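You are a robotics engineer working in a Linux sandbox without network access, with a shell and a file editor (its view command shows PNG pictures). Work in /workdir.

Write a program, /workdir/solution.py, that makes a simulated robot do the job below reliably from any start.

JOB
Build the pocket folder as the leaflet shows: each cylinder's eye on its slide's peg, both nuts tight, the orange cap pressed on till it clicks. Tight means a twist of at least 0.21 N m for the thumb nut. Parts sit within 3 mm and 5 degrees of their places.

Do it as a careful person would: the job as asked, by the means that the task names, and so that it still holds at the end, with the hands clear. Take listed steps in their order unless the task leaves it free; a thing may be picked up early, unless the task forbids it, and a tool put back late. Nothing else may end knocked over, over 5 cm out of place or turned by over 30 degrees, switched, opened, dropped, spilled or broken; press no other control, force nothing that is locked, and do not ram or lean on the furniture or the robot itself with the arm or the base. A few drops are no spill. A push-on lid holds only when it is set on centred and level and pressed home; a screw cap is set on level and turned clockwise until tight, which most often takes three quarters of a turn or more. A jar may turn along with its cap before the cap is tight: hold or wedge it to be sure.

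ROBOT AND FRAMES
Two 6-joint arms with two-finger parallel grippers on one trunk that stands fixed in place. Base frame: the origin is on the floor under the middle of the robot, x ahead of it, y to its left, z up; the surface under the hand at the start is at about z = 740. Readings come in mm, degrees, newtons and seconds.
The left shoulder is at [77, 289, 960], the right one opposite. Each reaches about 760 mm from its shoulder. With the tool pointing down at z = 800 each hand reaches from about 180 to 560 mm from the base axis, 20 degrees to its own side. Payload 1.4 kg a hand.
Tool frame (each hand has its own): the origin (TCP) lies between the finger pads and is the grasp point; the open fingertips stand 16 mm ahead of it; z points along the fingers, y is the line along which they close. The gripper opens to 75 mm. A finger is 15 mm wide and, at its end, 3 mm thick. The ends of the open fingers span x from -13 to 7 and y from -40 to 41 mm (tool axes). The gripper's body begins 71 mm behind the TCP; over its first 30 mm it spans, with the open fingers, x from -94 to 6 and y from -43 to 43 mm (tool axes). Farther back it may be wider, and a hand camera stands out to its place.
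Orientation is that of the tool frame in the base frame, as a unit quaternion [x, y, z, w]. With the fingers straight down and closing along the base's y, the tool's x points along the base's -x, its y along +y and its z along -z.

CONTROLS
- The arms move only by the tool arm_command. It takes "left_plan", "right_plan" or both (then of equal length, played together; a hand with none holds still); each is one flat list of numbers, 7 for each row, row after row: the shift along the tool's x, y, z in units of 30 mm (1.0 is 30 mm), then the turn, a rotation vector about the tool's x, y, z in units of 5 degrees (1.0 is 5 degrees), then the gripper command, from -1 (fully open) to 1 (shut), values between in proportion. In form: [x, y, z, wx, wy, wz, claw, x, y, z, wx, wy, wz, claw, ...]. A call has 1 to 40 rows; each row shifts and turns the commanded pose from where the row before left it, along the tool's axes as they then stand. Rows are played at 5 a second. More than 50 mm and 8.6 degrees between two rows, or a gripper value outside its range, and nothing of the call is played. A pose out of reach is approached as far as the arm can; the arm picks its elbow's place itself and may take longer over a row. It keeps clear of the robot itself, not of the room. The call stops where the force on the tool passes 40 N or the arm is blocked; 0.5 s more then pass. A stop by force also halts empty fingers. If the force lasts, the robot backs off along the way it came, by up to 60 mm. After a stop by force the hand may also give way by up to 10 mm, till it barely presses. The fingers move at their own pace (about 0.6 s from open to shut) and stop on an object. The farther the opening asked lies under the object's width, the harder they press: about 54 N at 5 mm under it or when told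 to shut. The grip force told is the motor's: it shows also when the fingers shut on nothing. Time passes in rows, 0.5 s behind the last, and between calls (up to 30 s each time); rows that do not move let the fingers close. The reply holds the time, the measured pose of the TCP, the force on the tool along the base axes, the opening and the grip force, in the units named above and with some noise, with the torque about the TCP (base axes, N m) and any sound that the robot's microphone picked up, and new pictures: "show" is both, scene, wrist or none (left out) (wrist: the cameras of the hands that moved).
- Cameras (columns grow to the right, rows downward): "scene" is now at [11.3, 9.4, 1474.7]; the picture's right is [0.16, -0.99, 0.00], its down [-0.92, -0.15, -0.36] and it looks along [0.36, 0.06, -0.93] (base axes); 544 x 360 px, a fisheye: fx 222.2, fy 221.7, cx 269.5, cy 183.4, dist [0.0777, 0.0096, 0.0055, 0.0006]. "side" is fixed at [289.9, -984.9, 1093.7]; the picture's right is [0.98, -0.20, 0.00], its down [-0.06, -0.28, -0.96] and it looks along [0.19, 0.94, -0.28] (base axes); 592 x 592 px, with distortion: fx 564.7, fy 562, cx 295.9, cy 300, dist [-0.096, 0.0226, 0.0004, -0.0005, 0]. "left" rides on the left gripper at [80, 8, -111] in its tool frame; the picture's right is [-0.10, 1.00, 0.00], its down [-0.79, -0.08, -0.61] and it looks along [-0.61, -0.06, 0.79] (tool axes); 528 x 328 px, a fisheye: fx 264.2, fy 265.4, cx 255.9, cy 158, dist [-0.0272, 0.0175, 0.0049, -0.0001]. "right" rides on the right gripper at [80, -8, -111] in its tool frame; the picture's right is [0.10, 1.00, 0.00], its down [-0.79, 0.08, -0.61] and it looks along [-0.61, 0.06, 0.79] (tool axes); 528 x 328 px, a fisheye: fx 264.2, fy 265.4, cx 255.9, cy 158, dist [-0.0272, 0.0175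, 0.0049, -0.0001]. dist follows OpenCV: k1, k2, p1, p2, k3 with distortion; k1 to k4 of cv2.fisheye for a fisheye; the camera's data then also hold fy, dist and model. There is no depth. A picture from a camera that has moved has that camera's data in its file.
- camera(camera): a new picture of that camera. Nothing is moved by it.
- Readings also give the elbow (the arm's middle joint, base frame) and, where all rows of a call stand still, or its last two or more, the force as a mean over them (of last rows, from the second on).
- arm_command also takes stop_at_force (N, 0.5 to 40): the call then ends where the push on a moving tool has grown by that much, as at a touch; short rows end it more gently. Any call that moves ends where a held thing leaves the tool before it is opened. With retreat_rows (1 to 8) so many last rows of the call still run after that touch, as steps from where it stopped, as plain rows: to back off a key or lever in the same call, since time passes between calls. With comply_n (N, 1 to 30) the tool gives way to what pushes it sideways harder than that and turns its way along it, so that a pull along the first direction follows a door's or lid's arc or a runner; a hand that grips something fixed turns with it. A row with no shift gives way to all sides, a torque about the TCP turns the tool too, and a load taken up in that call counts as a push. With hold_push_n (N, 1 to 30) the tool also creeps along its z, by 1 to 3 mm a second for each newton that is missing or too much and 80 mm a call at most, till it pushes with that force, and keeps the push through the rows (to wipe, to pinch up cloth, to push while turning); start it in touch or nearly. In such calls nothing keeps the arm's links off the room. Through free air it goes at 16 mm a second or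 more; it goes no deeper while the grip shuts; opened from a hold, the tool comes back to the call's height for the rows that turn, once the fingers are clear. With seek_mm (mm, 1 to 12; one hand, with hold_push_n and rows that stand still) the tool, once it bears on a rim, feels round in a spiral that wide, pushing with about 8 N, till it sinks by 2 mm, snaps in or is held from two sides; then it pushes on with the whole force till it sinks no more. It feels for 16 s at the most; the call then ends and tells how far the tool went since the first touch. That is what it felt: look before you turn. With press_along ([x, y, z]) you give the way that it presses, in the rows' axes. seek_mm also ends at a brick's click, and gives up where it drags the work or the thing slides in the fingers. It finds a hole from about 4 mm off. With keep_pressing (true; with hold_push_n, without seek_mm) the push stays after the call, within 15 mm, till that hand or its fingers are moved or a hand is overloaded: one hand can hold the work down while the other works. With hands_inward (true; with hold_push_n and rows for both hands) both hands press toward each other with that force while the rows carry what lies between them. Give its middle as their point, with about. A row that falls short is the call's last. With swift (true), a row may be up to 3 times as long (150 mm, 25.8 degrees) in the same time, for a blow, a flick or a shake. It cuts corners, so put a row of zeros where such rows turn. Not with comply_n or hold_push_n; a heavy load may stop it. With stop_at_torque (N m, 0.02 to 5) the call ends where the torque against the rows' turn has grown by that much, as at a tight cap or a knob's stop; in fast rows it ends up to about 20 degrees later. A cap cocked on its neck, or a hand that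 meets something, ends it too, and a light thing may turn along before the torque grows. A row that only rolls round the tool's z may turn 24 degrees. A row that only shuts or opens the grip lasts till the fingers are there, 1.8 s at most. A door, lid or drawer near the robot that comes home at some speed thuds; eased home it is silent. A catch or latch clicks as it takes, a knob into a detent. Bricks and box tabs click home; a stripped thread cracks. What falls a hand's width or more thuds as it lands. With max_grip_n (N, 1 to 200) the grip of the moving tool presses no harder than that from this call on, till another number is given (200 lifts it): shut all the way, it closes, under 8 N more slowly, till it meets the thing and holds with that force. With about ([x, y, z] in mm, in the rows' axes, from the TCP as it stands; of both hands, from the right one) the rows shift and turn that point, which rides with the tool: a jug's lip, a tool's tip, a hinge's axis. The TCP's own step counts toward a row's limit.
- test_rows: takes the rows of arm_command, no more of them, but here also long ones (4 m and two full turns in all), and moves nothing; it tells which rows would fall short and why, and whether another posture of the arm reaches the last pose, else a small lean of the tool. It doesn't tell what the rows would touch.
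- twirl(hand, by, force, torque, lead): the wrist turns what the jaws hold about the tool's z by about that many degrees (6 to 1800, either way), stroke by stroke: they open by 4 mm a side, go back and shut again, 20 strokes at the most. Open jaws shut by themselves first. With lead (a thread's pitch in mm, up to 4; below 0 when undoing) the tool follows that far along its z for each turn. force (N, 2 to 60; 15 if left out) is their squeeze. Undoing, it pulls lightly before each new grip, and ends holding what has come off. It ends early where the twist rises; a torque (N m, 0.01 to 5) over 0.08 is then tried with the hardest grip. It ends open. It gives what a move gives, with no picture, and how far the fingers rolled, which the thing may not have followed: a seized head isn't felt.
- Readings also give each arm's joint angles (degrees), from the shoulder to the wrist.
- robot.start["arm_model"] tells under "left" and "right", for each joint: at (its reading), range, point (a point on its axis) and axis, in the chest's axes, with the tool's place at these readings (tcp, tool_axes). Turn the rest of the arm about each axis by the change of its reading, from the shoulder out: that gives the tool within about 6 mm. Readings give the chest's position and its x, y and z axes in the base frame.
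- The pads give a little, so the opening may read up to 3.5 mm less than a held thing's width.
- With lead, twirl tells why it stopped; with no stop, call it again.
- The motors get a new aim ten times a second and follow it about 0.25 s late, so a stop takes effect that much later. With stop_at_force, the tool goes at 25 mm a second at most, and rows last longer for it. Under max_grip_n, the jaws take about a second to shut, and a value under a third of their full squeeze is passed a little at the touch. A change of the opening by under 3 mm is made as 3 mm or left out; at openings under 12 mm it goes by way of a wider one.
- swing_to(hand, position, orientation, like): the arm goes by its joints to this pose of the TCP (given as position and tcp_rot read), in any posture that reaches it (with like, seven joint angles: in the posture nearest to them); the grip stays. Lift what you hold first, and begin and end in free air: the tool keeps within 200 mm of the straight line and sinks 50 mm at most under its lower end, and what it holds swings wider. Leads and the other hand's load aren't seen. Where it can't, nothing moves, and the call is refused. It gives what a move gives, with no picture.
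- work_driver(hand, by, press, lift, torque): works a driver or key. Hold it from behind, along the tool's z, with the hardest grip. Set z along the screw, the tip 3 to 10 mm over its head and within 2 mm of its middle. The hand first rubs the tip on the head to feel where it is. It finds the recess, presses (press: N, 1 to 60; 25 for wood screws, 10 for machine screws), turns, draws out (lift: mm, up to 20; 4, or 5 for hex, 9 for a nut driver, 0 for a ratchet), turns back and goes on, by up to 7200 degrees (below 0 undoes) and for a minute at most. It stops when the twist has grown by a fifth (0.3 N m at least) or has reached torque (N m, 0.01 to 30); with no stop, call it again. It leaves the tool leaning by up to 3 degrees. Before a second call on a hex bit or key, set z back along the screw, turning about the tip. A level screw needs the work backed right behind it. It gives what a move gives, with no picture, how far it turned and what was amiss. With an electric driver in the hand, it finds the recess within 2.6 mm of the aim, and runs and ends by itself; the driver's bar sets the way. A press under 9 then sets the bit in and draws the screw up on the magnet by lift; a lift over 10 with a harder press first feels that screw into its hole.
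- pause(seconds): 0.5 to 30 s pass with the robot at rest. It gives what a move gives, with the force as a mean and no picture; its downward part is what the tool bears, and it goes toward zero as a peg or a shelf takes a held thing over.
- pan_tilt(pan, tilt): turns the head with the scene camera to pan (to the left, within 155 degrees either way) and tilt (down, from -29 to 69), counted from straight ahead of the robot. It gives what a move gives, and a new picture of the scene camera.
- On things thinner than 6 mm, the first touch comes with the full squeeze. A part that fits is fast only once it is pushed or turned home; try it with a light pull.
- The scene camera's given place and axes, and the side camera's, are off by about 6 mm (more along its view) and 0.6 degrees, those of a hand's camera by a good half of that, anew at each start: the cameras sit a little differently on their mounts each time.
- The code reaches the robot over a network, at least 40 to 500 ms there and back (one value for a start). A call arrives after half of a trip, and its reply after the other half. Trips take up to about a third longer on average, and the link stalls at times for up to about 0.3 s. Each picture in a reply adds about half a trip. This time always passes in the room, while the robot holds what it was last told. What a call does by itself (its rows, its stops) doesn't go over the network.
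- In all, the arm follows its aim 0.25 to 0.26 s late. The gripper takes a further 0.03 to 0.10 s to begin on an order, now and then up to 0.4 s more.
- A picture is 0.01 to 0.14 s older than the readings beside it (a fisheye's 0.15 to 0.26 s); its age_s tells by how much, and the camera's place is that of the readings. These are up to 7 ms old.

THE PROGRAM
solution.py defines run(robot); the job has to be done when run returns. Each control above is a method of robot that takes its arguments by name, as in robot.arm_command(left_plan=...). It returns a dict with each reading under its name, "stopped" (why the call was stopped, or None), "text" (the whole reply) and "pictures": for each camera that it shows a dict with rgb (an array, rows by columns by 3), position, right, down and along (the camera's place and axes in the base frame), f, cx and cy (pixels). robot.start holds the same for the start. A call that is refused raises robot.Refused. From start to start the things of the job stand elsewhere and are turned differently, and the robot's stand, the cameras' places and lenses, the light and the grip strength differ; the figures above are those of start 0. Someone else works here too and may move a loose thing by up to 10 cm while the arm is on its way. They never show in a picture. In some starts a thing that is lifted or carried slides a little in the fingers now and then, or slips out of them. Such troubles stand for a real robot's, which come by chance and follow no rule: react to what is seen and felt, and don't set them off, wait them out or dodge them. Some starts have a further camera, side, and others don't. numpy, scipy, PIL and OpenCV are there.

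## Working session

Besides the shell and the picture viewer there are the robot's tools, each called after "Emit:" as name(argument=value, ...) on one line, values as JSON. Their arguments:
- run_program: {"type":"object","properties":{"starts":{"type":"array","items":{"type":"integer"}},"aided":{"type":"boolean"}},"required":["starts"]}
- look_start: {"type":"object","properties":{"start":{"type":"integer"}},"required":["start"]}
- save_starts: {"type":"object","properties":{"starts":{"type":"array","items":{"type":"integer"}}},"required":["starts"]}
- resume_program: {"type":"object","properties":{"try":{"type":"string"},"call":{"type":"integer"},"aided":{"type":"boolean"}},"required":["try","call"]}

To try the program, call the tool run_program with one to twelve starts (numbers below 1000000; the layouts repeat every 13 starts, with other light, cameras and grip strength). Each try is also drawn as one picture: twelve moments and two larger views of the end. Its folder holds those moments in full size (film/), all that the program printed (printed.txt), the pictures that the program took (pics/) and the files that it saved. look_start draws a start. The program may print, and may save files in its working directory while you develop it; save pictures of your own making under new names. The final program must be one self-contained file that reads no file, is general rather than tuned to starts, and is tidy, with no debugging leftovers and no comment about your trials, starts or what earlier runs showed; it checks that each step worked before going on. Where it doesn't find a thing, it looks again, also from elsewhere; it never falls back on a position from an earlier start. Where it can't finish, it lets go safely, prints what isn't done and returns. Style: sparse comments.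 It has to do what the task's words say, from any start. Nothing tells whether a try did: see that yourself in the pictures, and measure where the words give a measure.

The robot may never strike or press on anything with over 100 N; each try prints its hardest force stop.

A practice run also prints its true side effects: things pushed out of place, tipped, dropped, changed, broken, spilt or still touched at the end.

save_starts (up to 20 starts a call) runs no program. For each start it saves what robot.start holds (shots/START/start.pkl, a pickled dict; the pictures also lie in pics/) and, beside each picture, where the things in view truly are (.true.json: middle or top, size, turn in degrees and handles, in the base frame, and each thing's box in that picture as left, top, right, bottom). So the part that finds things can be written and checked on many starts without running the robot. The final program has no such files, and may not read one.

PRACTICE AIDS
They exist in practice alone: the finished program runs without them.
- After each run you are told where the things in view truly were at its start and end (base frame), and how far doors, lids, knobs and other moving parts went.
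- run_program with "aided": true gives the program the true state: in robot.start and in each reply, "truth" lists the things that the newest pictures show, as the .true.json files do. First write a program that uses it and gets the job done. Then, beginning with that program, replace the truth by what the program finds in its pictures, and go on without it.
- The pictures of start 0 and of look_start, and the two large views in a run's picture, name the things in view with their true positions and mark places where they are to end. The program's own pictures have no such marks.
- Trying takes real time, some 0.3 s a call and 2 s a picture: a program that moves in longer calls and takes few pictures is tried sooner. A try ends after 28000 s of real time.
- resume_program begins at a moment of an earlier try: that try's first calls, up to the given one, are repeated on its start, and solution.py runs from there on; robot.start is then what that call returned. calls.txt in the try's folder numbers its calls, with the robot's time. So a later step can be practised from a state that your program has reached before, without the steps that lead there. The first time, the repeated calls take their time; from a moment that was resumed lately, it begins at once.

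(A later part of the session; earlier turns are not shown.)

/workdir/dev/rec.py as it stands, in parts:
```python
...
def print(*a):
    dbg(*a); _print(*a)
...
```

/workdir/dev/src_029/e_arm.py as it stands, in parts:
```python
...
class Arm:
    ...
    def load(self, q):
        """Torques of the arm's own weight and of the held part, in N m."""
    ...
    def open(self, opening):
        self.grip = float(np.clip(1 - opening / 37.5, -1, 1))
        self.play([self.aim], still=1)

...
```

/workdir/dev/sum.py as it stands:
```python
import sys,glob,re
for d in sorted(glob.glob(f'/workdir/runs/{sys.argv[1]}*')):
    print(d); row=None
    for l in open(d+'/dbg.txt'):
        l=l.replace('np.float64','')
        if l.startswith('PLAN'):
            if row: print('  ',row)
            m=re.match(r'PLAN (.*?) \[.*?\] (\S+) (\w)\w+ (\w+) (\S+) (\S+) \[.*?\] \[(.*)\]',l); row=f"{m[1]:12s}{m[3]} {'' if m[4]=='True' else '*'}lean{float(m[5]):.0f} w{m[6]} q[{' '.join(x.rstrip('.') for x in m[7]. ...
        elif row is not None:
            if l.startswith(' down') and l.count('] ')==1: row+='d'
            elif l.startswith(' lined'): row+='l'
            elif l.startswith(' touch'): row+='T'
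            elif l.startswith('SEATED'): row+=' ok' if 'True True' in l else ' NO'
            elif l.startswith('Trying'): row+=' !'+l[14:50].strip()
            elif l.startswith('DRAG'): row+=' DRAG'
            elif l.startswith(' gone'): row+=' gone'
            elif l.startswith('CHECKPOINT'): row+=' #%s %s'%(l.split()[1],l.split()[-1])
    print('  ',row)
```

```bash
cd /workdir; sed -n 476,500p runs/029_start12/dbg.txt | cut -c1-200; echo ...; sed -n 564,634p runs/029_start12/dbg.txt | cut -c1-220; python3 - <<'E'
import pickle
log,V,T=pickle.load(open('/workdir/runs/029_start12/log.pkl','rb'))
for i in (782,783,784):
    n,k,r=log[i]; print(i,n,{a:(b if not isinstance(b,list) else len(b)//7) for a,b in k.items()}); print(r.get('text','')[:900]); print()
E
```

```text
 sound [0.02 0.19 5.53] 0.2 -12.0 in
   look 161 #639 1251s l [-0.4 -0.   0.1 -0.1 -0.   0. ] pla:0.86/155 nut:0.94/130
SEATED nut True True [-0.29  0.12  0.09 -0.23 -0.05  0.  ] [(545, 78, 797, -88, 0)]
CHECKPOINT 639 tighten nut 1251s
STROKE left 128 25.000000000000004
   look 162 #641 1255s l [ 0.5 -0.8  0.1 -0.1  0.1  0.2] pla:0.89/138 nut:0.95/132
   look 163 #644 1259s l [ 0.1 -0.2  0.8 -0.2  0.1  0. ] pla:0.91/179 nut:0.91/133
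 straddle [-3.01 -3.42 -3.38  0.53 -0.28 -0.41]
   look 164 #649 1268s l [ 0.1  0.1  0.3 -0.1  0.1  0. ] pla:0.77/176 nut:0.89/134
 straddle [-1.98 -1.21 -3.02  0.35 -0.24 -0.04]
   look 165 #653 1274s l [ 0.1 -0.4  0.1 -0.  -0.   0. ] pla:0.81/177 nut:0.91/132
 straddle [-3.14 -2.15 -5.02  0.52 -0.36 -0.21]
   look 166 #657 1280s l [ 0.1 -0.2  0.2 -0.1  0.   0.1] pla:0.82/178 nut:0.93/132
 straddle [-3.13 -2.81 -3.7   0.22 -0.18 -0.08]
Trying again: the fingers would not settle round a nut.
STROKE left 128 25.000000000000004
   look 167 #663 1289s l [ 0.5 -0.1 -0.6 -0.1  0.1  0.1] pla:0.87/138 nut:0.95/132
   look 168 #666 1294s l [-0.3 -0.2  1.  -0.   0.  -0. ] pla:0.82/177 nut:0.92/135
 straddle [ 0.21 -0.66  1.66  0.   -0.06 -0.01]
 turned [0.09, 0.15, 0.14] 26.7 [ 2.3  0.2  4.3 -0.7  0.3 -0.7] [(545, 78, 797, 144, 0)]
   look 169 #668 1301s l [-0.9 -0.6  0.4 -0.1  0.1 -0. ] pla:0.82/249
   look 170 #670 1306s l [-0.2 -0.2  1.  -0.3 -0.2  0.2] pla:0.80/168 nut:0.92/134
 back 5.1 [-1.2 -1.3 -2.4  0.7 -0.1  0.7]
 turned [0.04, 0.19, 0.11] 26.4 [-0.   0.1 -2.1 -0.8 -0.2 -1.1] [(545, 78, 796, 18, 0)]
   look 171 #673 1317s l [-0.3 -0.6  0.8 -0.2 -0.   0.2] pla:0.78/172 nut:0.91/134
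...
STROKE right 176 14.999999999999996
   look 190 #746 1538s r [ 3.  -0.9  3.  -0.2  0.5  0.2] pla:0.86/271 nut:0.96/133
   look 191 #751 1547s r [ 0.7 -0.2 -1.   0.1 -0.1  0.1] pla:0.88/263 nut:0.97/135
 straddle [-0.54  0.23 -2.81 -0.1  -0.14  0.21]
 turned [0.11, -0.02, 0.04] 27.1 [-1.2  2.9  0.9 -0.4  0.  -0.3] [(545, -118, 796, 18, 0)]
   look 192 #753 1554s r [-1.  -1.8 -0.6  0.  -0.3 -0.3] pla:0.81/209
   look 193 #755 1561s r [ 1.9 -0.5  2.2 -0.1  0.3  0.2] pla:0.89/266 nut:0.97/134
 back 5.4 [-3.8  1.6  0.3 -0.4 -0.7  0.5]
 turned [0.02, 0.13, 0.05] 27.1 [-4.3  2.7  0.4 -0.2 -0.7 -0. ] [(545, -118, 796, -159, 0)]
   look 194 #758 1576s r [ 1.6 -0.2  1.8 -0.   0.3  0.2] pla:0.88/265 nut:0.97/135
 back 4.9 [-1.6  0.2  0.3 -0.1  0.   0.2]
 turned [0.05, 0.13, 0.12] 27.1 [-3.1  2.9  0.4 -0.1 -0.4 -0.5] [(545, -118, 795, 25, 0)]
   look 195 #761 1591s r [ 1.5 -0.3  1.8 -0.   0.3  0.2] pla:0.89/265 nut:0.97/136
 back 4.4 [-2.1 -0.3  0.6 -0.1  0.1 -0. ]
 turned [0.02, 0.06, 0.04] 27.1 [-3.7  2.7  0.7 -0.1 -0.6 -0.4] [(545, -118, 795, -150, 0)]
   look 196 #764 1606s r [ 1.1 -0.2  1.5 -0.   0.2  0.2] pla:0.87/264 nut:0.96/135
 back 3.9 [-2.4 -0.5 -0.8 -0.   0.1  0.1]
 turned [-0.09, 0.18, 0.06] 26.7 [-3.5  2.2  0.7 -0.3 -0.6 -0.4] [(545, -118, 794, 35, 0)]
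   look 197 #767 1620s r [ 0.8 -0.3  1.3  0.   0.3  0.1] pla:0.88/265 nut:0.94/135
 back 3.5 [-1.6 -0.9  0.7  0.1  0.1 -0.2]
 turned [0.03, 0.2, 0.09] 26.4 [-2.9  2.8  1.   0.1 -0.1  0.1] [(545, -118, 794, -143, 0)]
   look 198 #770 1635s r [ 0.7 -0.5  1.  -0.   0.2  0. ] pla:0.88/265 nut:0.96/135
 back 2.9 [-2.2  0.7  0.1 -0.2 -0.2 -0. ]
 turned [0.04, 0.17, 0.11] 26.4 [-3.2  2.3  0.6 -0.1 -0.3 -0.4] [(545, -118, 793, 40, 0)]
   look 199 #773 1650s r [ 0.8 -0.3  1.2  0.   0.2  0.1] pla:0.88/263 nut:0.97/135
 back 2.4 [-1.5  0.1  0.  -0.2  0.3 -0.1]
 turned [0.04, 0.15, 0.1] 26.7 [-3.   2.7  0.7 -0.  -0.1 -0.5] [(545, -118, 793, -138, 0)]
   look 200 #776 1664s r [ 1.  -0.4  1.2 -0.1  0.2  0.1] pla:0.90/266 nut:0.95/135
 back 1.9 [-1.8 -0.1  0.1 -0.2 -0.2 -0.2]
 turned [0.11, -0.08, 0.08] 26.7 [-3.2  3.   0.9  0.1 -0.3 -0.6] [(545, -118, 792, 44, 0)]
   look 201 #779 1678s r [ 0.9 -0.4  1.3 -0.   0.2  0.1] pla:0.91/258 nut:0.97/135
 back 1.4 [-1.7 -1.5  0.4  0.2  0.2 -0.3]
 turned [0.02, 0.08, 0.11] 27.1 [-3.6  2.9  1.1  0.2 -0.4 -0.3] [(545, -118, 792, -134, 0)]
   look 202 #782 1692s r [ 0.7 -0.4  0.6 -0.   0.1  0.1] pla:0.87/259 nut:0.97/135
 back 0.9 [-1.  -0.   0.5  0.   0.  -0.1]
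 turned [0.06, 0.19, 0.08] 27.1 [-2.7  2.   1.4 -0.1 -0.1 -0.2] [(545, -118, 791, 49, 0)]
  !! 784 arm_command None ["right hand out of reach, approached as far as the arm can: row 1 (row 1: the arm can't take that pose from this posture;"]
Trying again: the right arm fell short: out of reach.
STROKE right 176 14.999999999999996
   look 203 #790 1717s r [ 1.8 -1.   1.  -0.1  0.2  0.2] pla:0.86/263 nut:0.95/128
   look 204 #795 1726s r [ 0.2 -0.2 -0.4  0.   0.  -0. ] pla:0.87/259 nut:0.94/134
 straddle [-1.96 -4.39 -7.45  0.87  0.07 -0.24]
   look 205 #800 1734s r [ 0.1  0.3 -0.5  0.1  0.  -0.1] pla:0.89/262 nut:0.96/135
 straddle [-0.61 -1.47 -2.36  0.03 -0.12 -0.18]
 turned [-0.03, 0.13, 0.1] 27.1 [-1.3  1.8 -0.7 -0.3  0.  -0.5] [(545, -118, 791, -126, 0)]
   look 206 #802 1742s r [-0.4 -1.3 -0.8  0.  -0.2 -0.2] pla:0.81/208
   look 207 #804 1750s r [ 0.7 -0.8  0.4 -0.   0.1  0.2] pla:0.89/268 nut:0.96/134
 back -0.1 [-3.3  1.2 -0.3 -0.3 -0.6  0.6]
  !! 805 arm_command stopped in row 7 (right hand): the torque grew by the amount asked; the commanded pose is now the measured one []
 stopped [-0.04, 0.03, -0.29] [(545, -118, 791, -145, 0)]
   look 208 #809 1758s r [-0.3  1.2  1.  -0.1  0.2 -0.3] pla:0.91/180 nut:0.92/128
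   look 209 #812 1762s r [-1.3  0.9  0.2 -0.4 -0.2 -0.1] pla:0.83/219 nut:0.89/131
   look 210 #815 1766s r [-1.2 -1.1 -0.3  0.1 -0.   0.1] pla:0.81/213 nut:0.78/135
 straddle [-1.79 -2.2  -2.   -0.01 -0.21  0.12]
   look 211 #821 1778s r [-0.6 -0.2  0.1 -0.  -0.  -0. ] pla:0.81/211 nut:0.81/135
 straddle [-1.   -0.2  -1.93  0.22 -0.49 -0.06]
 twist 2.0 [0.0, 0.04, 0.26] [ 0.2 -0.3 -0.1 -0.   0.2  1.8] [(545, -118, 791, -144, 0)]
 twist 3.5 [-0.14, -0.09, 0.31] [ 0.1 -0.4  0.1 -0.2  0.3  2.3] [(545, -118, 791, -145, 0)]
 twist 5.0 [-0.1, -0.09, 0.32] [ 0.1 -0.5  0.2 -0.3  0.3  2.4] [(545, -118, 791, -147, 0)]
 twist 6.5 [-0.09, -0.03, 0.37] [ 0.  -0.5  0.3 -0.4  0.3  2.5] [(545, -118, 791, -148, 0)]
 twist 8.0 [-0.01, -0.08, 0.36] [ 0.  -0.6  0.4 -0.5  0.3  2.6] [(545, -118, 791, -149, 0)]
 twist 9.5 [-0.08, 0.03, 0.42] [-0.  -0.6  0.5 -0.5  0.2  2.5] [(545, -118, 791, -151, 0)]
 twist 11.0 [-0.15, 0.09, 0.41] [ 0.  -0.7  0.6 -0.6  0.4  2.9] [(545, -118, 791, -152, 0)]
 twist 12.5 [-0.03, 0.11, 0.44] [ 0.1 -0.7  0.7 -0.7  0.4  3.2] [(545, -118, 791, -153, 0)]
 twist 14.0 [-0.17, 0.02, 0.44] [-0.  -0.8  0.8 -0.7  0.3  2.8] [(545, -118, 791, -155, 0)]
 twist 15.5 [-0.09, 0.13, 0.45] [ 0.  -0.8  0.7 -0.6  0.4  3.1] [(545, -118, 791, -156, 0)]
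 twist 17.0 [-0.12, 0.04, 0.5] [ 0.  -0.7  0.7 -0.6  0.4  3.1] [(545, -118, 791, -158, 0)]
 twist 18.5 [-0.1, 0.13, 0.57] [ 0.  -0.7  0.6 -0.5  0.4  3.2] [(545, -118, 791, -159, 0)]
   look 212 #839 1800s r [ 0.   0.7  0.2 -0.3 -0.  -0.2] pla:0.85/209 nut:0.92/128
Nut tight at about 0.40 N m.
CHECKPOINT 839 before cap 1800s
782 camera {'camera': 'right'}
taken

783 arm_command {'right_plan': 26, 'max_grip_n': 20, 'stop_at_torque': 0.2}
clock: 1701.4
left_position: [290.1, 490.7, 954.3]
left_tcp_rot: [-0.368, 0.929, 0.032, 0.005]
left_contact_force: [4.2, 1.9, 1.5]
left_ft_torque: [0.07, 0.0, 0.04]
left_grip_width: 44.6
left_finger_force: 0.1
left_joint angles: [-38.5, 14.1, 0.0, 94.3, 69.9, 93.3, 4.7]
left_elbow: [126.0, 352.1, 1215.9]
right_position: [547.8, -110.5, 808.6]
right_tcp_rot: [0.557, 0.823, -0.035, 0.111]
right_contact_force: [-11.3, -5.6, 1.4]
right_ft_torque: [0.06, 0.19, 0.08]
right_grip_width: 27.1
right_finger_force: 19.6
right_joint angles: [20.6, 63.2, 0.0, 46.4, 66.3, 102.7, 88.3]
right_elbow: [299.1, -209.8, 1079.0]
right joints allow a turn about the tool's z of: [20.0, -20.0]
chest position: [-0.0, -0.2, 960.1]
chest axes: [[1.0, 0.0, 0.0], [0.0, 1.0, 0.0], [0.0, 0.0, 1.0]]
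head pan, tilt: [-0.1, 58.1]

784 arm_command {'right_plan': 26}
clock: 1703.4
left_position: [290.1, 490.7, 954.3]
left_tcp_rot: [-0.368, 0.929, 0.032, 0.005]
left_contact_force: [4.9, 2.2, 0.5]
left_ft_torque: [0.07, 0.04, 0.05]
left_grip_width: 44.6
left_finger_force: 0.1
left_joint angles: [-38.5, 14.1, 0.0, 94.3, 69.9, 93.3, 4.7]
left_elbow: [126.0, 352.1, 1215.9]
right_position: [548.9, -110.6, 809.6]
right_tcp_rot: [0.558, 0.821, -0.032, 0.113]
right_contact_force: [3.2, 0.4, 0.9]
right_ft_torque: [-0.02, 0.01, 0.0]
right_grip_width: 43.9
right_finger_force: 0.1
right_joint angles: [20.5, 63.0, 0.0, 46.4, 66.1, 102.7, 88.4]
right_elbow: [299.0, -211.1, 1080.1]
right hand out of reach, approached as far as the arm can: row 1 (row 1: the arm can't take that pose from this posture; short by 0.0 mm and 3.0 degrees)
right joints allow a turn about the tool's z of: [20.0, -30.0]
chest position: [-0.0, -0.2, 960.1]
chest axes: [[1.0, 0.0, 0.0], [0.0, 
```

View /workdir/runs/029_start12/film.png

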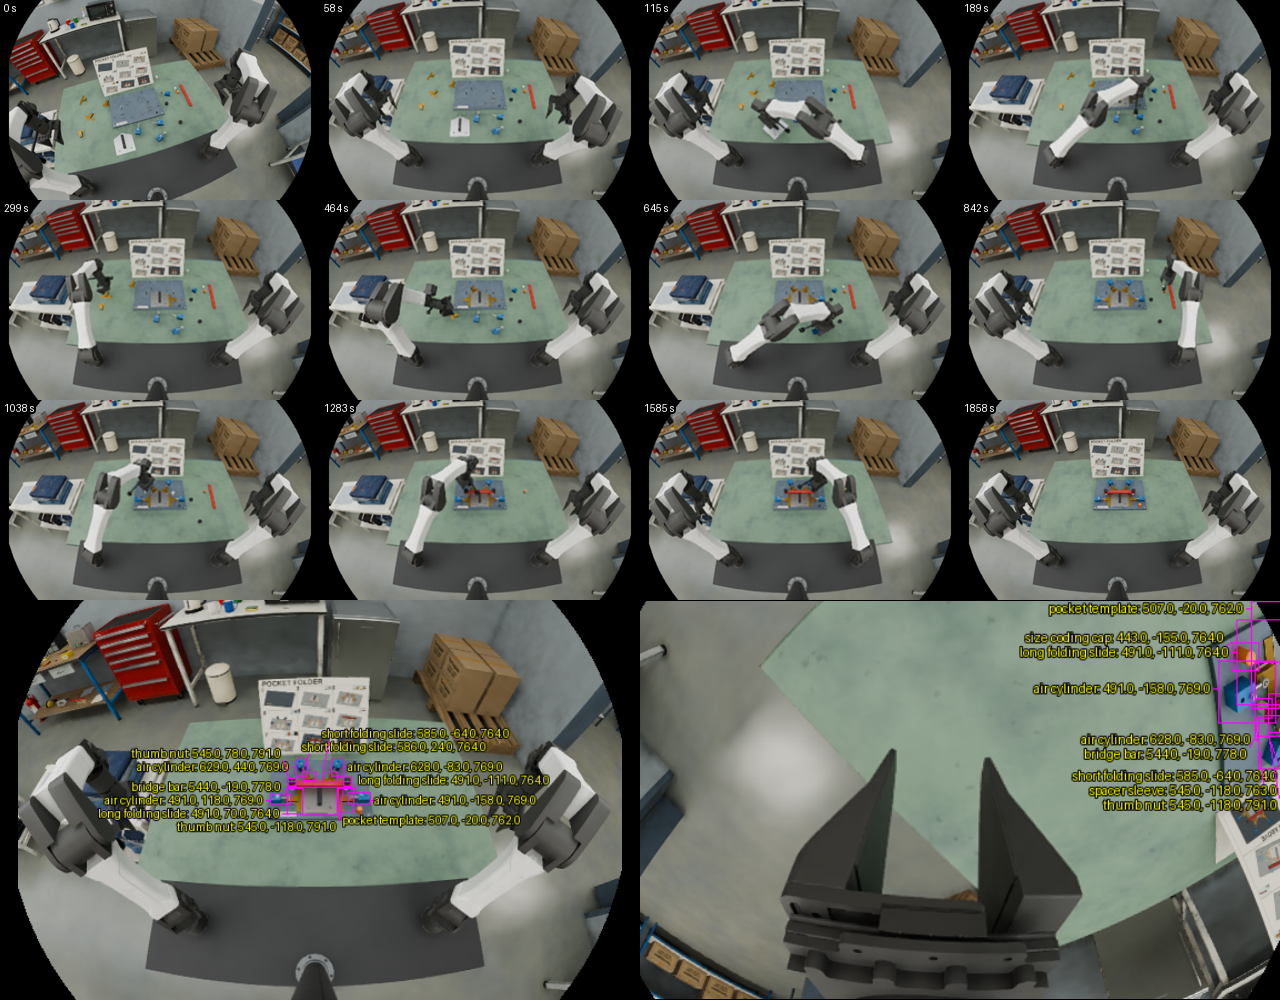

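Emit:
run_program(starts=[13,14,16,19], aided=true)

```text
start 13: the program ran to its end; ended at 2032 s after 888 calls; force stops 0; side effects: none; picture: runs/030_start13/film.png
truly, at the start (base frame, mm): pocket template middle [343.0, 268.0, 750.0], turned -33.0 degrees; long folding slide middle [743.0, 339.0, 752.0], turned 6.0 degrees; air cylinder middle [342.0, -87.0, 757.0], turned 45.0 degrees; long folding slide middle [549.0, 427.0, 752.0], turned -39.0 degrees; air cylinder middle [276.0, -184.0, 757.0], turned 155.0 degrees; short folding slide middle [641.0, 251.0, 752.0], turned 156.0 degrees; air cylinder middle [656.0, -282.0, 757.0], turned 174.0 degrees; short folding slide middle [345.0, 63.0, 752.0], turned 153.0 degrees; air cylinder middle [637.0, -361.0, 757.0], turned -17.0 degrees; bridge bar middle [552.0, -477.0, 745.0], turned 8.0 degrees; spacer sleeve middle [621.0, -221.0, 751.0], turned 31.0 degrees; spacer sleeve middle [412.0, -367.0, 751.0], turned 113.0 degrees; thumb nut middle [430.0, -244.0, 747.0], turned -54.0 degrees; thumb nut middle [555.0, -284.0, 747.0], turned 123.0 degrees; size coding cap middle [505.0, -344.0, 752.0], turned -51.0 degrees
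truly, at the end (base frame, mm): pocket template middle [507.0, -20.0, 762.0], turned -90.0 degrees; long folding slide middle [491.0, -111.0, 764.0], turned -90.0 degrees; air cylinder middle [490.0, -158.0, 769.0], turned -90.0 degrees; long folding slide middle [491.0, 70.0, 764.0], turned 90.0 degrees; air cylinder middle [629.0, -84.0, 769.0], turned -25.0 degrees; short folding slide middle [586.0, 24.0, 764.0], turned 25.0 degrees; air cylinder middle [628.0, 45.0, 769.0], turned 26.0 degrees; short folding slide middle [585.0, -64.0, 764.0], turned -26.0 degrees; air cylinder middle [491.0, 118.0, 769.0], turned 90.0 degrees; bridge bar middle [545.0, -19.0, 778.0], turned 90.0 degrees; spacer sleeve middle [545.0, 78.0, 763.0], turned -79.0 degrees; spacer sleeve middle [544.0, -118.0, 763.0], turned 43.0 degrees; thumb nut middle [545.0, -118.0, 791.0], turned -66.0 degrees; thumb nut middle [545.0, 78.0, 791.0], turned 3.0 degrees; size coding cap middle [443.0, -155.0, 764.0], turned 110.0 degrees
Nut tight at about 0.38 N m.
Nut tight at about 0.39 N m.
The pocket folder is built.

start 14: the program ran to its end; ended at 2618 s after 1278 calls; force stops 0; side effects: none; picture: runs/030_start14/film.png
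truly, at the start (base frame, mm): pocket template middle [352.0, 427.0, 750.0], turned -14.0 degrees; long folding slide middle [241.0, 270.0, 752.0], turned -131.0 degrees; air cylinder middle [404.0, -146.0, 757.0], turned 167.0 degrees; long folding slide middle [675.0, 568.0, 752.0], turned 78.0 degrees; air cylinder middle [270.0, -22.0, 757.0], turned 65.0 degrees; short folding slide middle [539.0, 464.0, 752.0], turned 4.0 degrees; air cylinder middle [338.0, 91.0, 757.0], turned -153.0 degrees; short folding slide middle [551.0, 385.0, 752.0], turned -167.0 degrees; air cylinder middle [569.0, -233.0, 757.0], turned 134.0 degrees; bridge bar middle [410.0, -382.0, 745.0], turned -117.0 degrees; spacer sleeve middle [374.0, -87.0, 751.0], turned -25.0 degrees; spacer sleeve middle [418.0, -89.0, 751.0], turned -37.0 degrees; thumb nut middle [764.0, -292.0, 747.0], turned 18.0 degrees; thumb nut middle [712.0, -182.0, 747.0], turned -84.0 degrees; size coding cap middle [268.0, -116.0, 752.0], turned 81.0 degrees
truly, at the end (base frame, mm): pocket template middle [455.0, 130.0, 762.0], turned -90.0 degrees; long folding slide middle [441.0, 221.0, 764.0], turned 90.0 degrees; air cylinder middle [442.0, -7.0, 769.0], turned -90.0 degrees; long folding slide middle [441.0, 40.0, 764.0], turned -90.0 degrees; air cylinder middle [440.0, 267.0, 769.0], turned 90.0 degrees; short folding slide middle [536.0, 87.0, 764.0], turned -26.0 degrees; air cylinder middle [579.0, 194.0, 769.0], turned 27.0 degrees; short folding slide middle [536.0, 173.0, 764.0], turned 26.0 degrees; air cylinder middle [579.0, 66.0, 769.0], turned -25.0 degrees; bridge bar middle [495.0, 130.0, 778.0], turned -90.0 degrees; spacer sleeve middle [496.0, 228.0, 763.0], turned 36.0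 degrees; spacer sleeve middle [495.0, 32.0, 763.0], turned -14.0 degrees; thumb nut middle [495.0, 228.0, 791.0], turned -56.0 degrees; thumb nut middle [495.0, 32.0, 791.0], turned -54.0 degrees; size coding cap middle [393.0, -5.0, 764.0], turned -58.0 degrees
Trying again: the short slide sits badly in the fingers.
Nut tight at about 0.38 N m.
Nut tight at about 0.40 N m.
The pocket folder is built.

start 16: the program ran to its end; ended at 1752 s after 863 calls; force stops 0; side effects: none; picture: runs/030_start16/film.png
truly, at the start (base frame, mm): pocket template middle [531.0, 275.0, 750.0], turned -81.0 degrees; long folding slide middle [264.0, 186.0, 752.0], turned -46.0 degrees; air cylinder middle [365.0, -267.0, 757.0], turned 80.0 degrees; long folding slide middle [727.0, 434.0, 752.0], turned 6.0 degrees; air cylinder middle [582.0, -339.0, 757.0], turned 137.0 degrees; short folding slide middle [315.0, 376.0, 752.0], turned -87.0 degrees; air cylinder middle [342.0, 40.0, 757.0], turned -162.0 degrees; short folding slide middle [545.0, 404.0, 752.0], turned 55.0 degrees; air cylinder middle [659.0, -263.0, 757.0], turned -91.0 degrees; bridge bar middle [302.0, -454.0, 745.0], turned 16.0 degrees; spacer sleeve middle [773.0, -383.0, 751.0], turned -142.0 degrees; spacer sleeve middle [586.0, -250.0, 751.0], turned 44.0 degrees; thumb nut middle [463.0, -278.0, 747.0], turned -44.0 degrees; thumb nut middle [467.0, -392.0, 747.0], turned 59.0 degrees; size coding cap middle [685.0, -419.0, 752.0], turned 159.0 degrees
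truly, at the end (base frame, mm): pocket template middle [506.0, -20.0, 762.0], turned -90.0 degrees; long folding slide middle [491.0, 70.0, 764.0], turned 90.0 degrees; air cylinder middle [491.0, 117.0, 769.0], turned 90.0 degrees; long folding slide middle [491.0, -111.0, 764.0], turned -90.0 degrees; air cylinder middle [628.0, 44.0, 769.0], turned 25.0 degrees; short folding slide middle [585.0, -63.0, 764.0], turned -25.0 degrees; air cylinder middle [492.0, -158.0, 769.0], turned -90.0 degrees; short folding slide middle [586.0, 24.0, 764.0], turned 26.0 degrees; air cylinder middle [629.0, -84.0, 769.0], turned -25.0 degrees; bridge bar middle [545.0, -19.0, 778.0], turned -90.0 degrees; spacer sleeve middle [545.0, 78.0, 763.0], turned -7.0 degrees; spacer sleeve middle [545.0, -118.0, 763.0], turned 24.0 degrees; thumb nut middle [545.0, -118.0, 791.0], turned 156.0 degrees; thumb nut middle [545.0, 78.0, 791.0], turned -175.0 degrees; size coding cap middle [443.0, -155.0, 764.0], turned 91.0 degrees
Trying again: no free way for the right arm.
Nut tight at about 0.39 N m.
Nut tight at about 0.39 N m.
The pocket folder is built.

start 19: the program ran to its end; ended at 1743 s after 795 calls; force stops 0; side effects: none; picture: runs/030_start19/film.png
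truly, at the start (base frame, mm): pocket template middle [458.0, 260.0, 750.0], turned -172.0 degrees; long folding slide middle [395.0, 400.0, 752.0], turned 80.0 degrees; air cylinder middle [459.0, -307.0, 757.0], turned -85.0 degrees; long folding slide middle [787.0, 330.0, 752.0], turned -18.0 degrees; air cylinder middle [564.0, -221.0, 757.0], turned -164.0 degrees; short folding slide middle [608.0, 356.0, 752.0], turned -154.0 degrees; air cylinder middle [276.0, -225.0, 757.0], turned 131.0 degrees; short folding slide middle [637.0, 251.0, 752.0], turned 148.0 degrees; air cylinder middle [705.0, -319.0, 757.0], turned -98.0 degrees; bridge bar middle [463.0, -491.0, 745.0], turned 98.0 degrees; spacer sleeve middle [534.0, -313.0, 751.0], turned -167.0 degrees; spacer sleeve middle [670.0, -248.0, 751.0], turned 93.0 degrees; thumb nut middle [323.0, -49.0, 747.0], turned 69.0 degrees; thumb nut middle [349.0, -326.0, 747.0], turned -49.0 degrees; size coding cap middle [573.0, -401.0, 752.0], turned -102.0 degrees
truly, at the end (base frame, mm): pocket template middle [506.0, -20.0, 762.0], turned -90.0 degrees; long folding slide middle [491.0, 70.0, 764.0], turned 90.0 degrees; air cylinder middle [492.0, -158.0, 769.0], turned -90.0 degrees; long folding slide middle [491.0, -110.0, 764.0], turned -90.0 degrees; air cylinder middle [628.0, 45.0, 769.0], turned 25.0 degrees; short folding slide middle [586.0, 24.0, 764.0], turned 26.0 degrees; air cylinder middle [491.0, 117.0, 769.0], turned 91.0 degrees; short folding slide middle [586.0, -64.0, 764.0], turned -26.0 degrees; air cylinder middle [628.0, -84.0, 769.0], turned -24.0 degrees; bridge bar middle [545.0, -21.0, 778.0], turned -90.0 degrees; spacer sleeve middle [545.0, -118.0, 763.0],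 turned 62.0 degrees; spacer sleeve middle [545.0, 78.0, 763.0], turned 153.0 degrees; thumb nut middle [545.0, -118.0, 791.0], turned 81.0 degrees; thumb nut middle [545.0, 78.0, 791.0], turned 83.0 degrees; size coding cap middle [443.0, -155.0, 764.0], turned 127.0 degrees
Nut tight at about 0.38 N m.
Nut tight at about 0.38 N m.
The pocket folder is built.
```

```bash
cd /workdir; python3 dev/sum.py 030 | cut -c1-170
```

```text
/workdir/runs/030_start13
   template    l lean25 w15.0 q[37 64 54 44 104 33] dlT ok #59 113s
   long slide  l *lean20 w42.3 q[-14 58 69 54 70 -85] d
   long slide  l lean15 w42.3 q[27 58 66 46 96 25] dlT ok #98 196s
   long slide  l *lean55 w21.5 q[61 57 87 -17 90 -1] d
   long slide  r lean5 w42.3 q[22 58 65 50 91 18] dlTT ok #147 295s
   short slide r lean30 w21.5 q[29 67 48 44 113 47] dlTT ok #183 367s
   short slide l *lean35 w21.5 q[12 31 123 28 54 -89] d
   short slide r lean35 w21.5 q[33 64 57 21 93 2] dlTT ok #240 486s
   cylinder    r lean5 w29.6 q[9 46 90 41 84 95] dllT ok #275 552s
   cylinder    r lean40 w29.6 q[39 68 49 31 59 -47] dlT ok #301 607s
   cylinder    r *lean10 w29.6 q[17 28 128 20 79 93] d
   cylinder    r lean45 w29.6 q[28 67 54 25 123 39] dlT ok #346 698s
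   cylinder    r *lean30 w29.6 q[11 52 80 58 117 111] d
   cylinder    r lean45 w29.6 q[32 73 44 15 94 1] dlllTlTllTlTlT ok #462 924s
   sleeve      r lean10 w18.0 q[13 59 66 50 79 99] dlT ok #496 995s
   sleeve      r *lean35 w18.0 q[41 32 117 22 123 75] d
   sleeve      l lean25 w18.0 q[23 58 64 36 82 -17] ddlT ok #553 1122s
   bar         r lean35 w23.8 q[23 61 56 44 57 -67] dllT ok #593 1200s
   nut         r lean10 w27.2 q[13 56 63 55 79 99] dlT ok #616 1249s
   nut         r *lean0 w27.2 q[35 31 119 27 88 -69] d
   nut         l lean25 w27.2 q[25 56 62 40 96 12] dlT ok #669 1372s #744 1632s #843 1936s
   cap         r lean0 w19.6 q[26 47 86 44 89 -48] dllT ok
/workdir/runs/030_start14
   template    l lean0 w15.0 q[21 56 70 55 90 22] dlllT ok #76 134s
   long slide  l lean10 w21.5 q[23 46 91 48 99 -67] 
   long slide  l lean10 w21.5 q[23 46 91 48 99 -67] dllT ok #111 192s DRAG
   long slide  l *lean45 w42.3 q[-27 48 94 46 46 -99] d
   long slide  l lean5 w42.3 q[33 60 62 55 92 33] dlllllTT ok #210 375s
   short slide l lean10 w42.3 q[16 63 55 56 82 -47] dllTT ok #245 440s
   short slide l lean15 w21.5 q[24 63 55 48 89 -1] d !the short slide sits badly in the fi
   short slide l lean15 w21.5 q[24 63 55 48 89 -1] dlllTT ok #312 555s
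   cylinder    l lean0 w29.6 q[9 39 101 41 90 -80] dlT ok #338 597s
   cylinder    r lean5 w29.6 q[38 59 62 57 85 -51] dlT ok #369 651s
   cylinder    l *lean0 w29.6 q[31 28 124 29 89 92] d
   cylinder    l lean25 w29.6 q[13 62 58 41 105 38] dlT ok #417 745s
   cylinder    r *lean20 w29.6 q[17 31 117 30 69 -81] d
   cylinder    l lean30 w29.6 q[24 62 60 29 89 -0] dlTllTllTlTlllTllTllTlllT ok #646 1169s
   sleeve      l lean5 w18.0 q[17 53 76 53 95 -73] dddlTT ok #693 1262s
   sleeve      l lean20 w18.0 q[31 55 70 35 90 2] dddlllllTlllllTlllT ok #904 1692s
   bar         r lean45 w23.8 q[36 66 52 31 54 -43] dlllT ok #947 1775s
   nut         r *lean50 w27.2 q[19 50 99 -15 111 21] d
   nut         r lean25 w27.2 q[36 57 60 39 83 -11] dlT ok #990 1867s
   nut         r *lean55 w27.2 q[26 41 114 32 34 -96] d
   nut         l lean0 w27.2 q[4 51 71 59 90 65]  gonedlT ok #1040 1976s #1127 2237s #1210 2489s
   cap         l lean5 w19.6 q[49 56 70 56 94 -70] dlllTllT ok
/workdir/runs/030_start16
   template    l lean25 w15.0 q[37 61 60 39 102 33] 
   template    l lean25 w15.0 q[37 61 60 39 102 33] dlT ok #65 118s
   long slide  l lean10 w21.5 q[19 53 78 46 78 108] dllT ok #97 173s
   long slide  l *lean50 w21.5 q[42 36 128 -28 59 -28] d
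   long slide  r lean5 w42.3 q[23 59 62 52 94 24] d gone
   long slide  r lean5 w42.3 q[23 59 62 52 94 24] 
   long slide  r lean5 w42.3 q[23 59 63 52 94 24] d gone
   long slide  r lean5 w42.3 q[23 59 62 52 94 24] 
   long slide  r lean5 w42.3 q[23 59 62 52 94 24] dlTT ok #168 288s
   short slide l lean35 w42.3 q[23 68 49 34 65 -37] dlTT ok #195 334s
   short slide l *lean0 w42.3 q[4 24 133 24 87 53] d
   short slide r lean35 w42.3 q[21 63 58 31 69 -36] dd !no free way for the right arm.
   short slide r lean35 w42.3 q[21 64 57 31 69 -36] ddlllTT ok #282 483s
   cylinder    r lean0 w29.6 q[23 53 75 51 93 -65] dlT ok #308 526s
   cylinder    r lean45 w29.6 q[39 68 51 27 59 -40]  goneddllT ok #342 580s
   cylinder    r lean45 w39.7 q[13 68 52 26 59 -40] 
   cylinder    r lean45 w39.7 q[13 68 52 26 59 -40] dllT ok #379 644s
   cylinder    r *lean15 w29.6 q[1 61 60 60 107 102] d
   cylinder    r lean50 w29.6 q[33 69 53 6 98 7] ddllT ok #429 733s
   sleeve      r lean20 w18.0 q[23 58 64 41 106 43] dlT ok #458 782s DRAG
   sleeve      r *lean50 w18.0 q[48 36 118 21 142 88] dd
   sleeve      r *lean50 w18.0 q[15 32 128 2 45 -66] d
   sleeve      l lean20 w18.0 q[24 60 61 40 85 -7] dlT ok #535 929s
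   bar         r lean15 w23.8 q[19 63 56 55 78 111] dlTT ok #568 986s
   nut         r lean10 w27.2 q[30 59 58 59 103 -98] dlT ok #594 1037s
   nut         r *lean0 w27.2 q[41 26 129 23 93 -68] d
   nut         l lean20 w27.2 q[24 58 58 44 85 -7] dlT ok #642 1138s #715 1377s #809 1646s
   cap         r *lean45 w19.6 q[-0 51 88 20 134 63] d
   cap         r lean0 w19.6 q[27 47 87 45 93 -52] dlT ok
/workdir/runs/030_start19
   template    l lean25 w15.0 q[39 62 58 40 107 40] dllT ok #60 115s
   long slide  l lean10 w42.3 q[27 59 62 50 97 31] dlT ok #84 152s DRAG
   long slide  l *lean55 w21.5 q[18 35 127 7 37 -71] d
   long slide  r lean5 w42.3 q[22 60 61 54 91 22] dllT ok #148 275s
   short slide l *lean25 w21.5 q[-9 60 63 39 73 -41]  goned
   short slide l lean35 w42.3 q[24 69 48 35 70 -30] dlTT ok #194 360s
   short slide l *lean30 w21.5 q[29 22 134 24 61 -86] d
   short slide r lean35 w42.3 q[19 64 56 33 66 -39] dllTT ok #244 449s
   cylinder    r lean0 w29.6 q[22 53 74 52 90 -68] dlllT ok #281 511s
   cylinder    r *lean15 w29.6 q[33 44 101 49 86 13] d
   cylinder    l lean0 w29.6 q[27 58 66 57 92 -58] dlT ok #330 608s
   cylinder    r lean45 w39.7 q[12 70 49 30 55 -44] ddlT ok #361 665s
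   cylinder    r *lean15 w29.6 q[0 45 89 48 75 -100] d
   cylinder    r lean50 w29.6 q[32 70 53 7 95 5] dllT ok #415 775s
   sleeve      r lean15 w18.0 q[31 62 62 53 105 -99] dlT ok #442 835s
   sleeve      r *lean40 w18.0 q[12 27 132 4 53 -62] d
   sleeve      l lean25 w18.0 q[23 58 66 36 77 -30] dlT ok #490 932s
   bar         r lean15 w23.8 q[18 64 54 56 75 109] dlT ok #520 990s
   nut         r lean15 w27.2 q[31 59 60 58 105 -99] dlT ok #545 1042s
   nut         r *lean0 w27.2 q[28 28 127 25 90 -32] d
   nut         l lean25 w27.2 q[27 54 66 37 103 29] dlT ok #591 1142s #668 1395s #762 1674s
   cap         r lean15 w19.6 q[33 47 90 45 104 -76] dlT ok
```

Emit:
run_program(starts=[20,21,22,15,17], aided=true)

```text
start 20: the program ran to its end; ended at 1674 s after 777 calls; force stops 0; side effects: none; picture: runs/031_start20/film.png
truly, at the start (base frame, mm): pocket template middle [617.0, 333.0, 750.0], turned 104.0 degrees; long folding slide middle [447.0, 327.0, 752.0], turned 177.0 degrees; air cylinder middle [607.0, -322.0, 757.0], turned -118.0 degrees; long folding slide middle [405.0, 484.0, 752.0], turned -71.0 degrees; air cylinder middle [327.0, -68.0, 757.0], turned 50.0 degrees; short folding slide middle [558.0, 564.0, 752.0], turned 141.0 degrees; air cylinder middle [261.0, -221.0, 757.0], turned -129.0 degrees; short folding slide middle [277.0, 271.0, 752.0], turned 5.0 degrees; air cylinder middle [640.0, -213.0, 757.0], turned -113.0 degrees; bridge bar middle [528.0, -466.0, 745.0], turned 33.0 degrees; spacer sleeve middle [326.0, -212.0, 751.0], turned -1.0 degrees; thumb nut middle [466.0, -281.0, 747.0], turned 122.0 degrees; thumb nut middle [770.0, -278.0, 747.0], turned -123.0 degrees; size coding cap middle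 [556.0, -173.0, 752.0], turned 4.0 degrees
truly, at the end (base frame, mm): pocket template middle [506.0, 30.0, 762.0], turned -90.0 degrees; long folding slide middle [491.0, 121.0, 764.0], turned 89.0 degrees; air cylinder middle [629.0, 94.0, 769.0], turned 25.0 degrees; long folding slide middle [491.0, -61.0, 764.0], turned -90.0 degrees; air cylinder middle [492.0, 168.0, 769.0], turned 90.0 degrees; short folding slide middle [586.0, 74.0, 764.0], turned 26.0 degrees; air cylinder middle [491.0, -107.0, 769.0], turned -89.0 degrees; short folding slide middle [585.0, -13.0, 764.0], turned -26.0 degrees; air cylinder middle [628.0, -34.0, 769.0], turned -26.0 degrees; bridge bar middle [545.0, 31.0, 778.0], turned 90.0 degrees; spacer sleeve middle [546.0, -68.0, 763.0], turned -52.0 degrees; spacer sleeve middle [546.0, 128.0, 763.0], turned -35.0 degrees; thumb nut middle [545.0, -68.0, 791.0], turned 134.0 degrees; thumb nut middle [545.0, 128.0, 791.0], turned -113.0 degrees; size coding cap middle [443.0, -105.0, 764.0], turned -143.0 degrees
Nut tight at about 0.40 N m.
Nut tight at about 0.39 N m.
The pocket folder is built.

start 21: the program ran to its end; ended at 1869 s after 845 calls; force stops 0; side effects: none; picture: runs/031_start21/film.png
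truly, at the start (base frame, mm): pocket template middle [296.0, 203.0, 750.0], turned -147.0 degrees; long folding slide middle [612.0, 328.0, 752.0], turned -175.0 degrees; air cylinder middle [364.0, -217.0, 757.0], turned -151.0 degrees; long folding slide middle [624.0, 218.0, 752.0], turned 82.0 degrees; air cylinder middle [255.0, -172.0, 757.0], turned -60.0 degrees; short folding slide middle [405.0, 488.0, 752.0], turned -116.0 degrees; air cylinder middle [714.0, -348.0, 757.0], turned 133.0 degrees; short folding slide middle [498.0, 255.0, 752.0], turned -125.0 degrees; air cylinder middle [474.0, -401.0, 757.0], turned 115.0 degrees; bridge bar middle [242.0, -385.0, 745.0], turned -159.0 degrees; spacer sleeve middle [528.0, -480.0, 751.0], turned 39.0 degrees; spacer sleeve middle [460.0, -241.0, 751.0], turned 62.0 degrees; thumb nut middle [510.0, -292.0, 747.0], turned 50.0 degrees; thumb nut middle [618.0, -402.0, 747.0], turned 154.0 degrees; size coding cap middle [302.0, -299.0, 752.0], turned 2.0 degrees
truly, at the end (base frame, mm): pocket template middle [456.0, -20.0, 762.0], turned -90.0 degrees; long folding slide middle [441.0, -110.0, 764.0], turned -90.0 degrees; air cylinder middle [579.0, -84.0, 769.0], turned -26.0 degrees; long folding slide middle [441.0, 71.0, 764.0], turned 90.0 degrees; air cylinder middle [441.0, 118.0, 769.0], turned 90.0 degrees; short folding slide middle [536.0, 24.0, 764.0], turned 26.0 degrees; air cylinder middle [578.0, 45.0, 769.0], turned 25.0 degrees; short folding slide middle [536.0, -63.0, 764.0], turned -25.0 degrees; air cylinder middle [441.0, -158.0, 769.0], turned -90.0 degrees; bridge bar middle [495.0, -19.0, 778.0], turned 90.0 degrees; spacer sleeve middle [495.0, 78.0, 763.0], turned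 29.0 degrees; spacer sleeve middle [495.0, -118.0, 763.0], turned -118.0 degrees; thumb nut middle [495.0, -118.0, 791.0], turned -121.0 degrees; thumb nut middle [495.0, 78.0, 791.0], turned -146.0 degrees; size coding cap middle [393.0, -155.0, 764.0], turned 92.0 degrees
Trying again: the right arm fell short: stopped in row 5 (right hand): the held thing left the tool; the commanded pose is now the measured one.
Trying again: the right arm fell short: stopped in row 8 (right hand): the held thing left the tool; the commanded pose is now the measured one.
Nut tight at about 0.39 N m.
Nut tight at about 0.40 N m.
The pocket folder is built.

start 22: the program ran to its end; ended at 2038 s after 910 calls; force stops 0; side effects: none; picture: runs/031_start22/film.png
truly, at the start (base frame, mm): pocket template middle [370.0, 267.0, 750.0], turned 85.0 degrees; long folding slide middle [377.0, 393.0, 752.0], turned 100.0 degrees; air cylinder middle [254.0, 54.0, 757.0], turned 165.0 degrees; long folding slide middle [737.0, 272.0, 752.0], turned -86.0 degrees; air cylinder middle [421.0, -271.0, 757.0], turned -113.0 degrees; short folding slide middle [510.0, 403.0, 752.0], turned 160.0 degrees; air cylinder middle [300.0, -43.0, 757.0], turned 49.0 degrees; short folding slide middle [608.0, 270.0, 752.0], turned -109.0 degrees; air cylinder middle [628.0, -300.0, 757.0], turned -100.0 degrees; bridge bar middle [541.0, -514.0, 745.0], turned 54.0 degrees; spacer sleeve middle [334.0, -428.0, 751.0], turned 149.0 degrees; spacer sleeve middle [282.0, -136.0, 751.0], turned 40.0 degrees; thumb nut middle [357.0, -373.0, 747.0], turned 130.0 degrees; thumb nut middle [678.0, -413.0, 747.0], turned -165.0 degrees; size coding cap middle [657.0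, -55.0, 752.0], turned 48.0 degrees
truly, at the end (base frame, mm): pocket template middle [456.0, -20.0, 762.0], turned -90.0 degrees; long folding slide middle [441.0, 70.0, 764.0], turned 90.0 degrees; air cylinder middle [578.0, -84.0, 769.0], turned -26.0 degrees; long folding slide middle [441.0, -111.0, 764.0], turned -90.0 degrees; air cylinder middle [442.0, -158.0, 769.0], turned -90.0 degrees; short folding slide middle [535.0, 24.0, 764.0], turned 26.0 degrees; air cylinder middle [441.0, 118.0, 769.0], turned 90.0 degrees; short folding slide middle [536.0, -63.0, 764.0], turned -26.0 degrees; air cylinder middle [579.0, 44.0, 769.0], turned 25.0 degrees; bridge bar middle [495.0, -19.0, 778.0], turned 90.0 degrees; spacer sleeve middle [495.0, -118.0, 763.0], turned 18.0 degrees; spacer sleeve middle [495.0, 79.0, 763.0], turned 81.0 degrees; thumb nut middle [495.0, -118.0, 791.0], turned 179.0 degrees; thumb nut middle [495.0, 78.0, 791.0], turned -175.0 degrees; size coding cap middle [393.0, -155.0, 764.0], turned -133.0 degrees
Nut tight at about 0.41 N m.
Nut tight at about 0.41 N m.
The pocket folder is built.

start 15: the program ran to its end; ended at 2574 s after 1122 calls; force stops 1, the hardest at 40 N; side effects: none; picture: runs/031_start15/film.png
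truly, at the start (base frame, mm): pocket template middle [216.0, 6.0, 750.0], turned 59.0 degrees; long folding slide middle [477.0, 301.0, 752.0], turned 141.0 degrees; air cylinder middle [478.0, -493.0, 757.0], turned -18.0 degrees; long folding slide middle [446.0, 140.0, 752.0], turned 110.0 degrees; air cylinder middle [481.0, -587.0, 757.0], turned 46.0 degrees; short folding slide middle [642.0, 362.0, 752.0], turned 45.0 degrees; air cylinder middle [263.0, -162.0, 757.0], turned -173.0 degrees; short folding slide middle [555.0, 164.0, 752.0], turned -125.0 degrees; air cylinder middle [714.0, -439.0, 757.0], turned -150.0 degrees; bridge bar middle [243.0, -518.0, 745.0], turned 23.0 degrees; spacer sleeve middle [450.0, -655.0, 751.0], turned 147.0 degrees; spacer sleeve middle [559.0, -452.0, 751.0], turned 146.0 degrees; thumb nut middle [643.0, -339.0, 747.0], turned 120.0 degrees; thumb nut middle [376.0, -367.0, 747.0], turned 46.0 degrees; size coding cap middle [585.0, -363.0, 752.0], turned 19.0 degrees
truly, at the end (base frame, mm): pocket template middle [457.0, -120.0, 762.0], turned -90.0 degrees; long folding slide middle [441.0, -30.0, 764.0], turned 90.0 degrees; air cylinder middle [441.0, -258.0, 769.0], turned -91.0 degrees; long folding slide middle [441.0, -211.0, 764.0], turned -90.0 degrees; air cylinder middle [441.0, 18.0, 769.0], turned 90.0 degrees; short folding slide middle [535.0, -77.0, 764.0], turned 26.0 degrees; air cylinder middle [578.0, -56.0, 769.0], turned 25.0 degrees; short folding slide middle [536.0, -164.0, 764.0], turned -26.0 degrees; air cylinder middle [578.0, -184.0, 769.0], turned -26.0 degrees; bridge bar middle [496.0, -119.0, 778.0], turned -90.0 degrees; spacer sleeve middle [495.0, -22.0, 763.0],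 turned -171.0 degrees; spacer sleeve middle [495.0, -219.0, 763.0], turned 165.0 degrees; thumb nut middle [495.0, -22.0, 791.0], turned 139.0 degrees; thumb nut middle [495.0, -218.0, 791.0], turned 88.0 degrees; size coding cap middle [393.0, -255.0, 764.0], turned 19.0 degrees; folded jeans middle [532.0, 834.0, 846.0], turned 84.0 degrees
Trying again: the left arm fell short: stopped in row 1 (left hand): the force on the tool passed its limit at 40 N (the readings are from after the stop); the commanded pose is now the measured one.
Trying again: the left arm fell short: stopped in row 10 (left hand): the held thing left the tool; the commanded pose is now the measured one.
Trying again: the right arm strayed from its aim.
Trying again: the right arm fell short: stopped in row 5 (right hand): the held thing left the tool; the commanded pose is now the measured one.
Nut tight at about 0.38 N m.
Nut tight at about 0.41 N m.
The pocket folder is built.

start 17: the program ran to its end; ended at 2087 s after 1006 calls; force stops 1, the hardest at 40 N; side effects: none; picture: runs/031_start17/film.png
truly, at the start (base frame, mm): pocket template middle [493.0, 367.0, 750.0], turned -90.0 degrees; long folding slide middle [452.0, 602.0, 752.0], turned 161.0 degrees; air cylinder middle [362.0, -139.0, 757.0], turned 52.0 degrees; long folding slide middle [664.0, 424.0, 752.0], turned -177.0 degrees; air cylinder middle [384.0, 71.0, 757.0], turned -171.0 degrees; short folding slide middle [740.0, 293.0, 752.0], turned 60.0 degrees; air cylinder middle [406.0, 200.0, 757.0], turned 179.0 degrees; short folding slide middle [374.0, 481.0, 752.0], turned -150.0 degrees; air cylinder middle [684.0, -269.0, 757.0], turned -178.0 degrees; bridge bar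 middle [362.0, -288.0, 745.0], turned -5.0 degrees; spacer sleeve middle [531.0, -291.0, 751.0], turned 2.0 degrees; spacer sleeve middle [541.0, -149.0, 751.0], turned -118.0 degrees; thumb nut middle [795.0, -280.0, 747.0], turned -27.0 degrees; thumb nut middle [501.0, -203.0, 747.0], turned 37.0 degrees; size coding cap middle [620.0, -127.0, 752.0], turned -80.0 degrees
truly, at the end (base frame, mm): pocket template middle [506.0, 80.0, 762.0], turned -90.0 degrees; long folding slide middle [491.0, 170.0, 764.0], turned 90.0 degrees; air cylinder middle [491.0, -57.0, 769.0], turned -89.0 degrees; long folding slide middle [491.0, -11.0, 764.0], turned -90.0 degrees; air cylinder middle [490.0, 217.0, 769.0], turned 90.0 degrees; short folding slide middle [586.0, 37.0, 764.0], turned -26.0 degrees; air cylinder middle [629.0, 144.0, 769.0], turned 25.0 degrees; short folding slide middle [586.0, 124.0, 764.0], turned 25.0 degrees; air cylinder middle [629.0, 16.0, 769.0], turned -26.0 degrees; bridge bar middle [545.0, 80.0, 778.0], turned -90.0 degrees; spacer sleeve middle [545.0, -17.0, 763.0], turned 82.0 degrees; spacer sleeve middle [545.0, 177.0, 763.0], turned 123.0 degrees; thumb nut middle [545.0, 178.0, 791.0], turned -6.0 degrees; thumb nut middle [545.0, -18.0, 791.0], turned 126.0 degrees; size coding cap middle [443.0, -55.0, 764.0], turned 0.0 degrees
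Trying again: the left arm fell short: stopped in row 3 (left hand): the force on the tool passed its limit at 40 N (the readings are from after the stop); the commanded pose is now the measured one.
Trying again: the right arm strayed from its aim.
Nut tight at about 0.41 N m.
Nut tight at about 0.38 N m.
The pocket folder is built.
```

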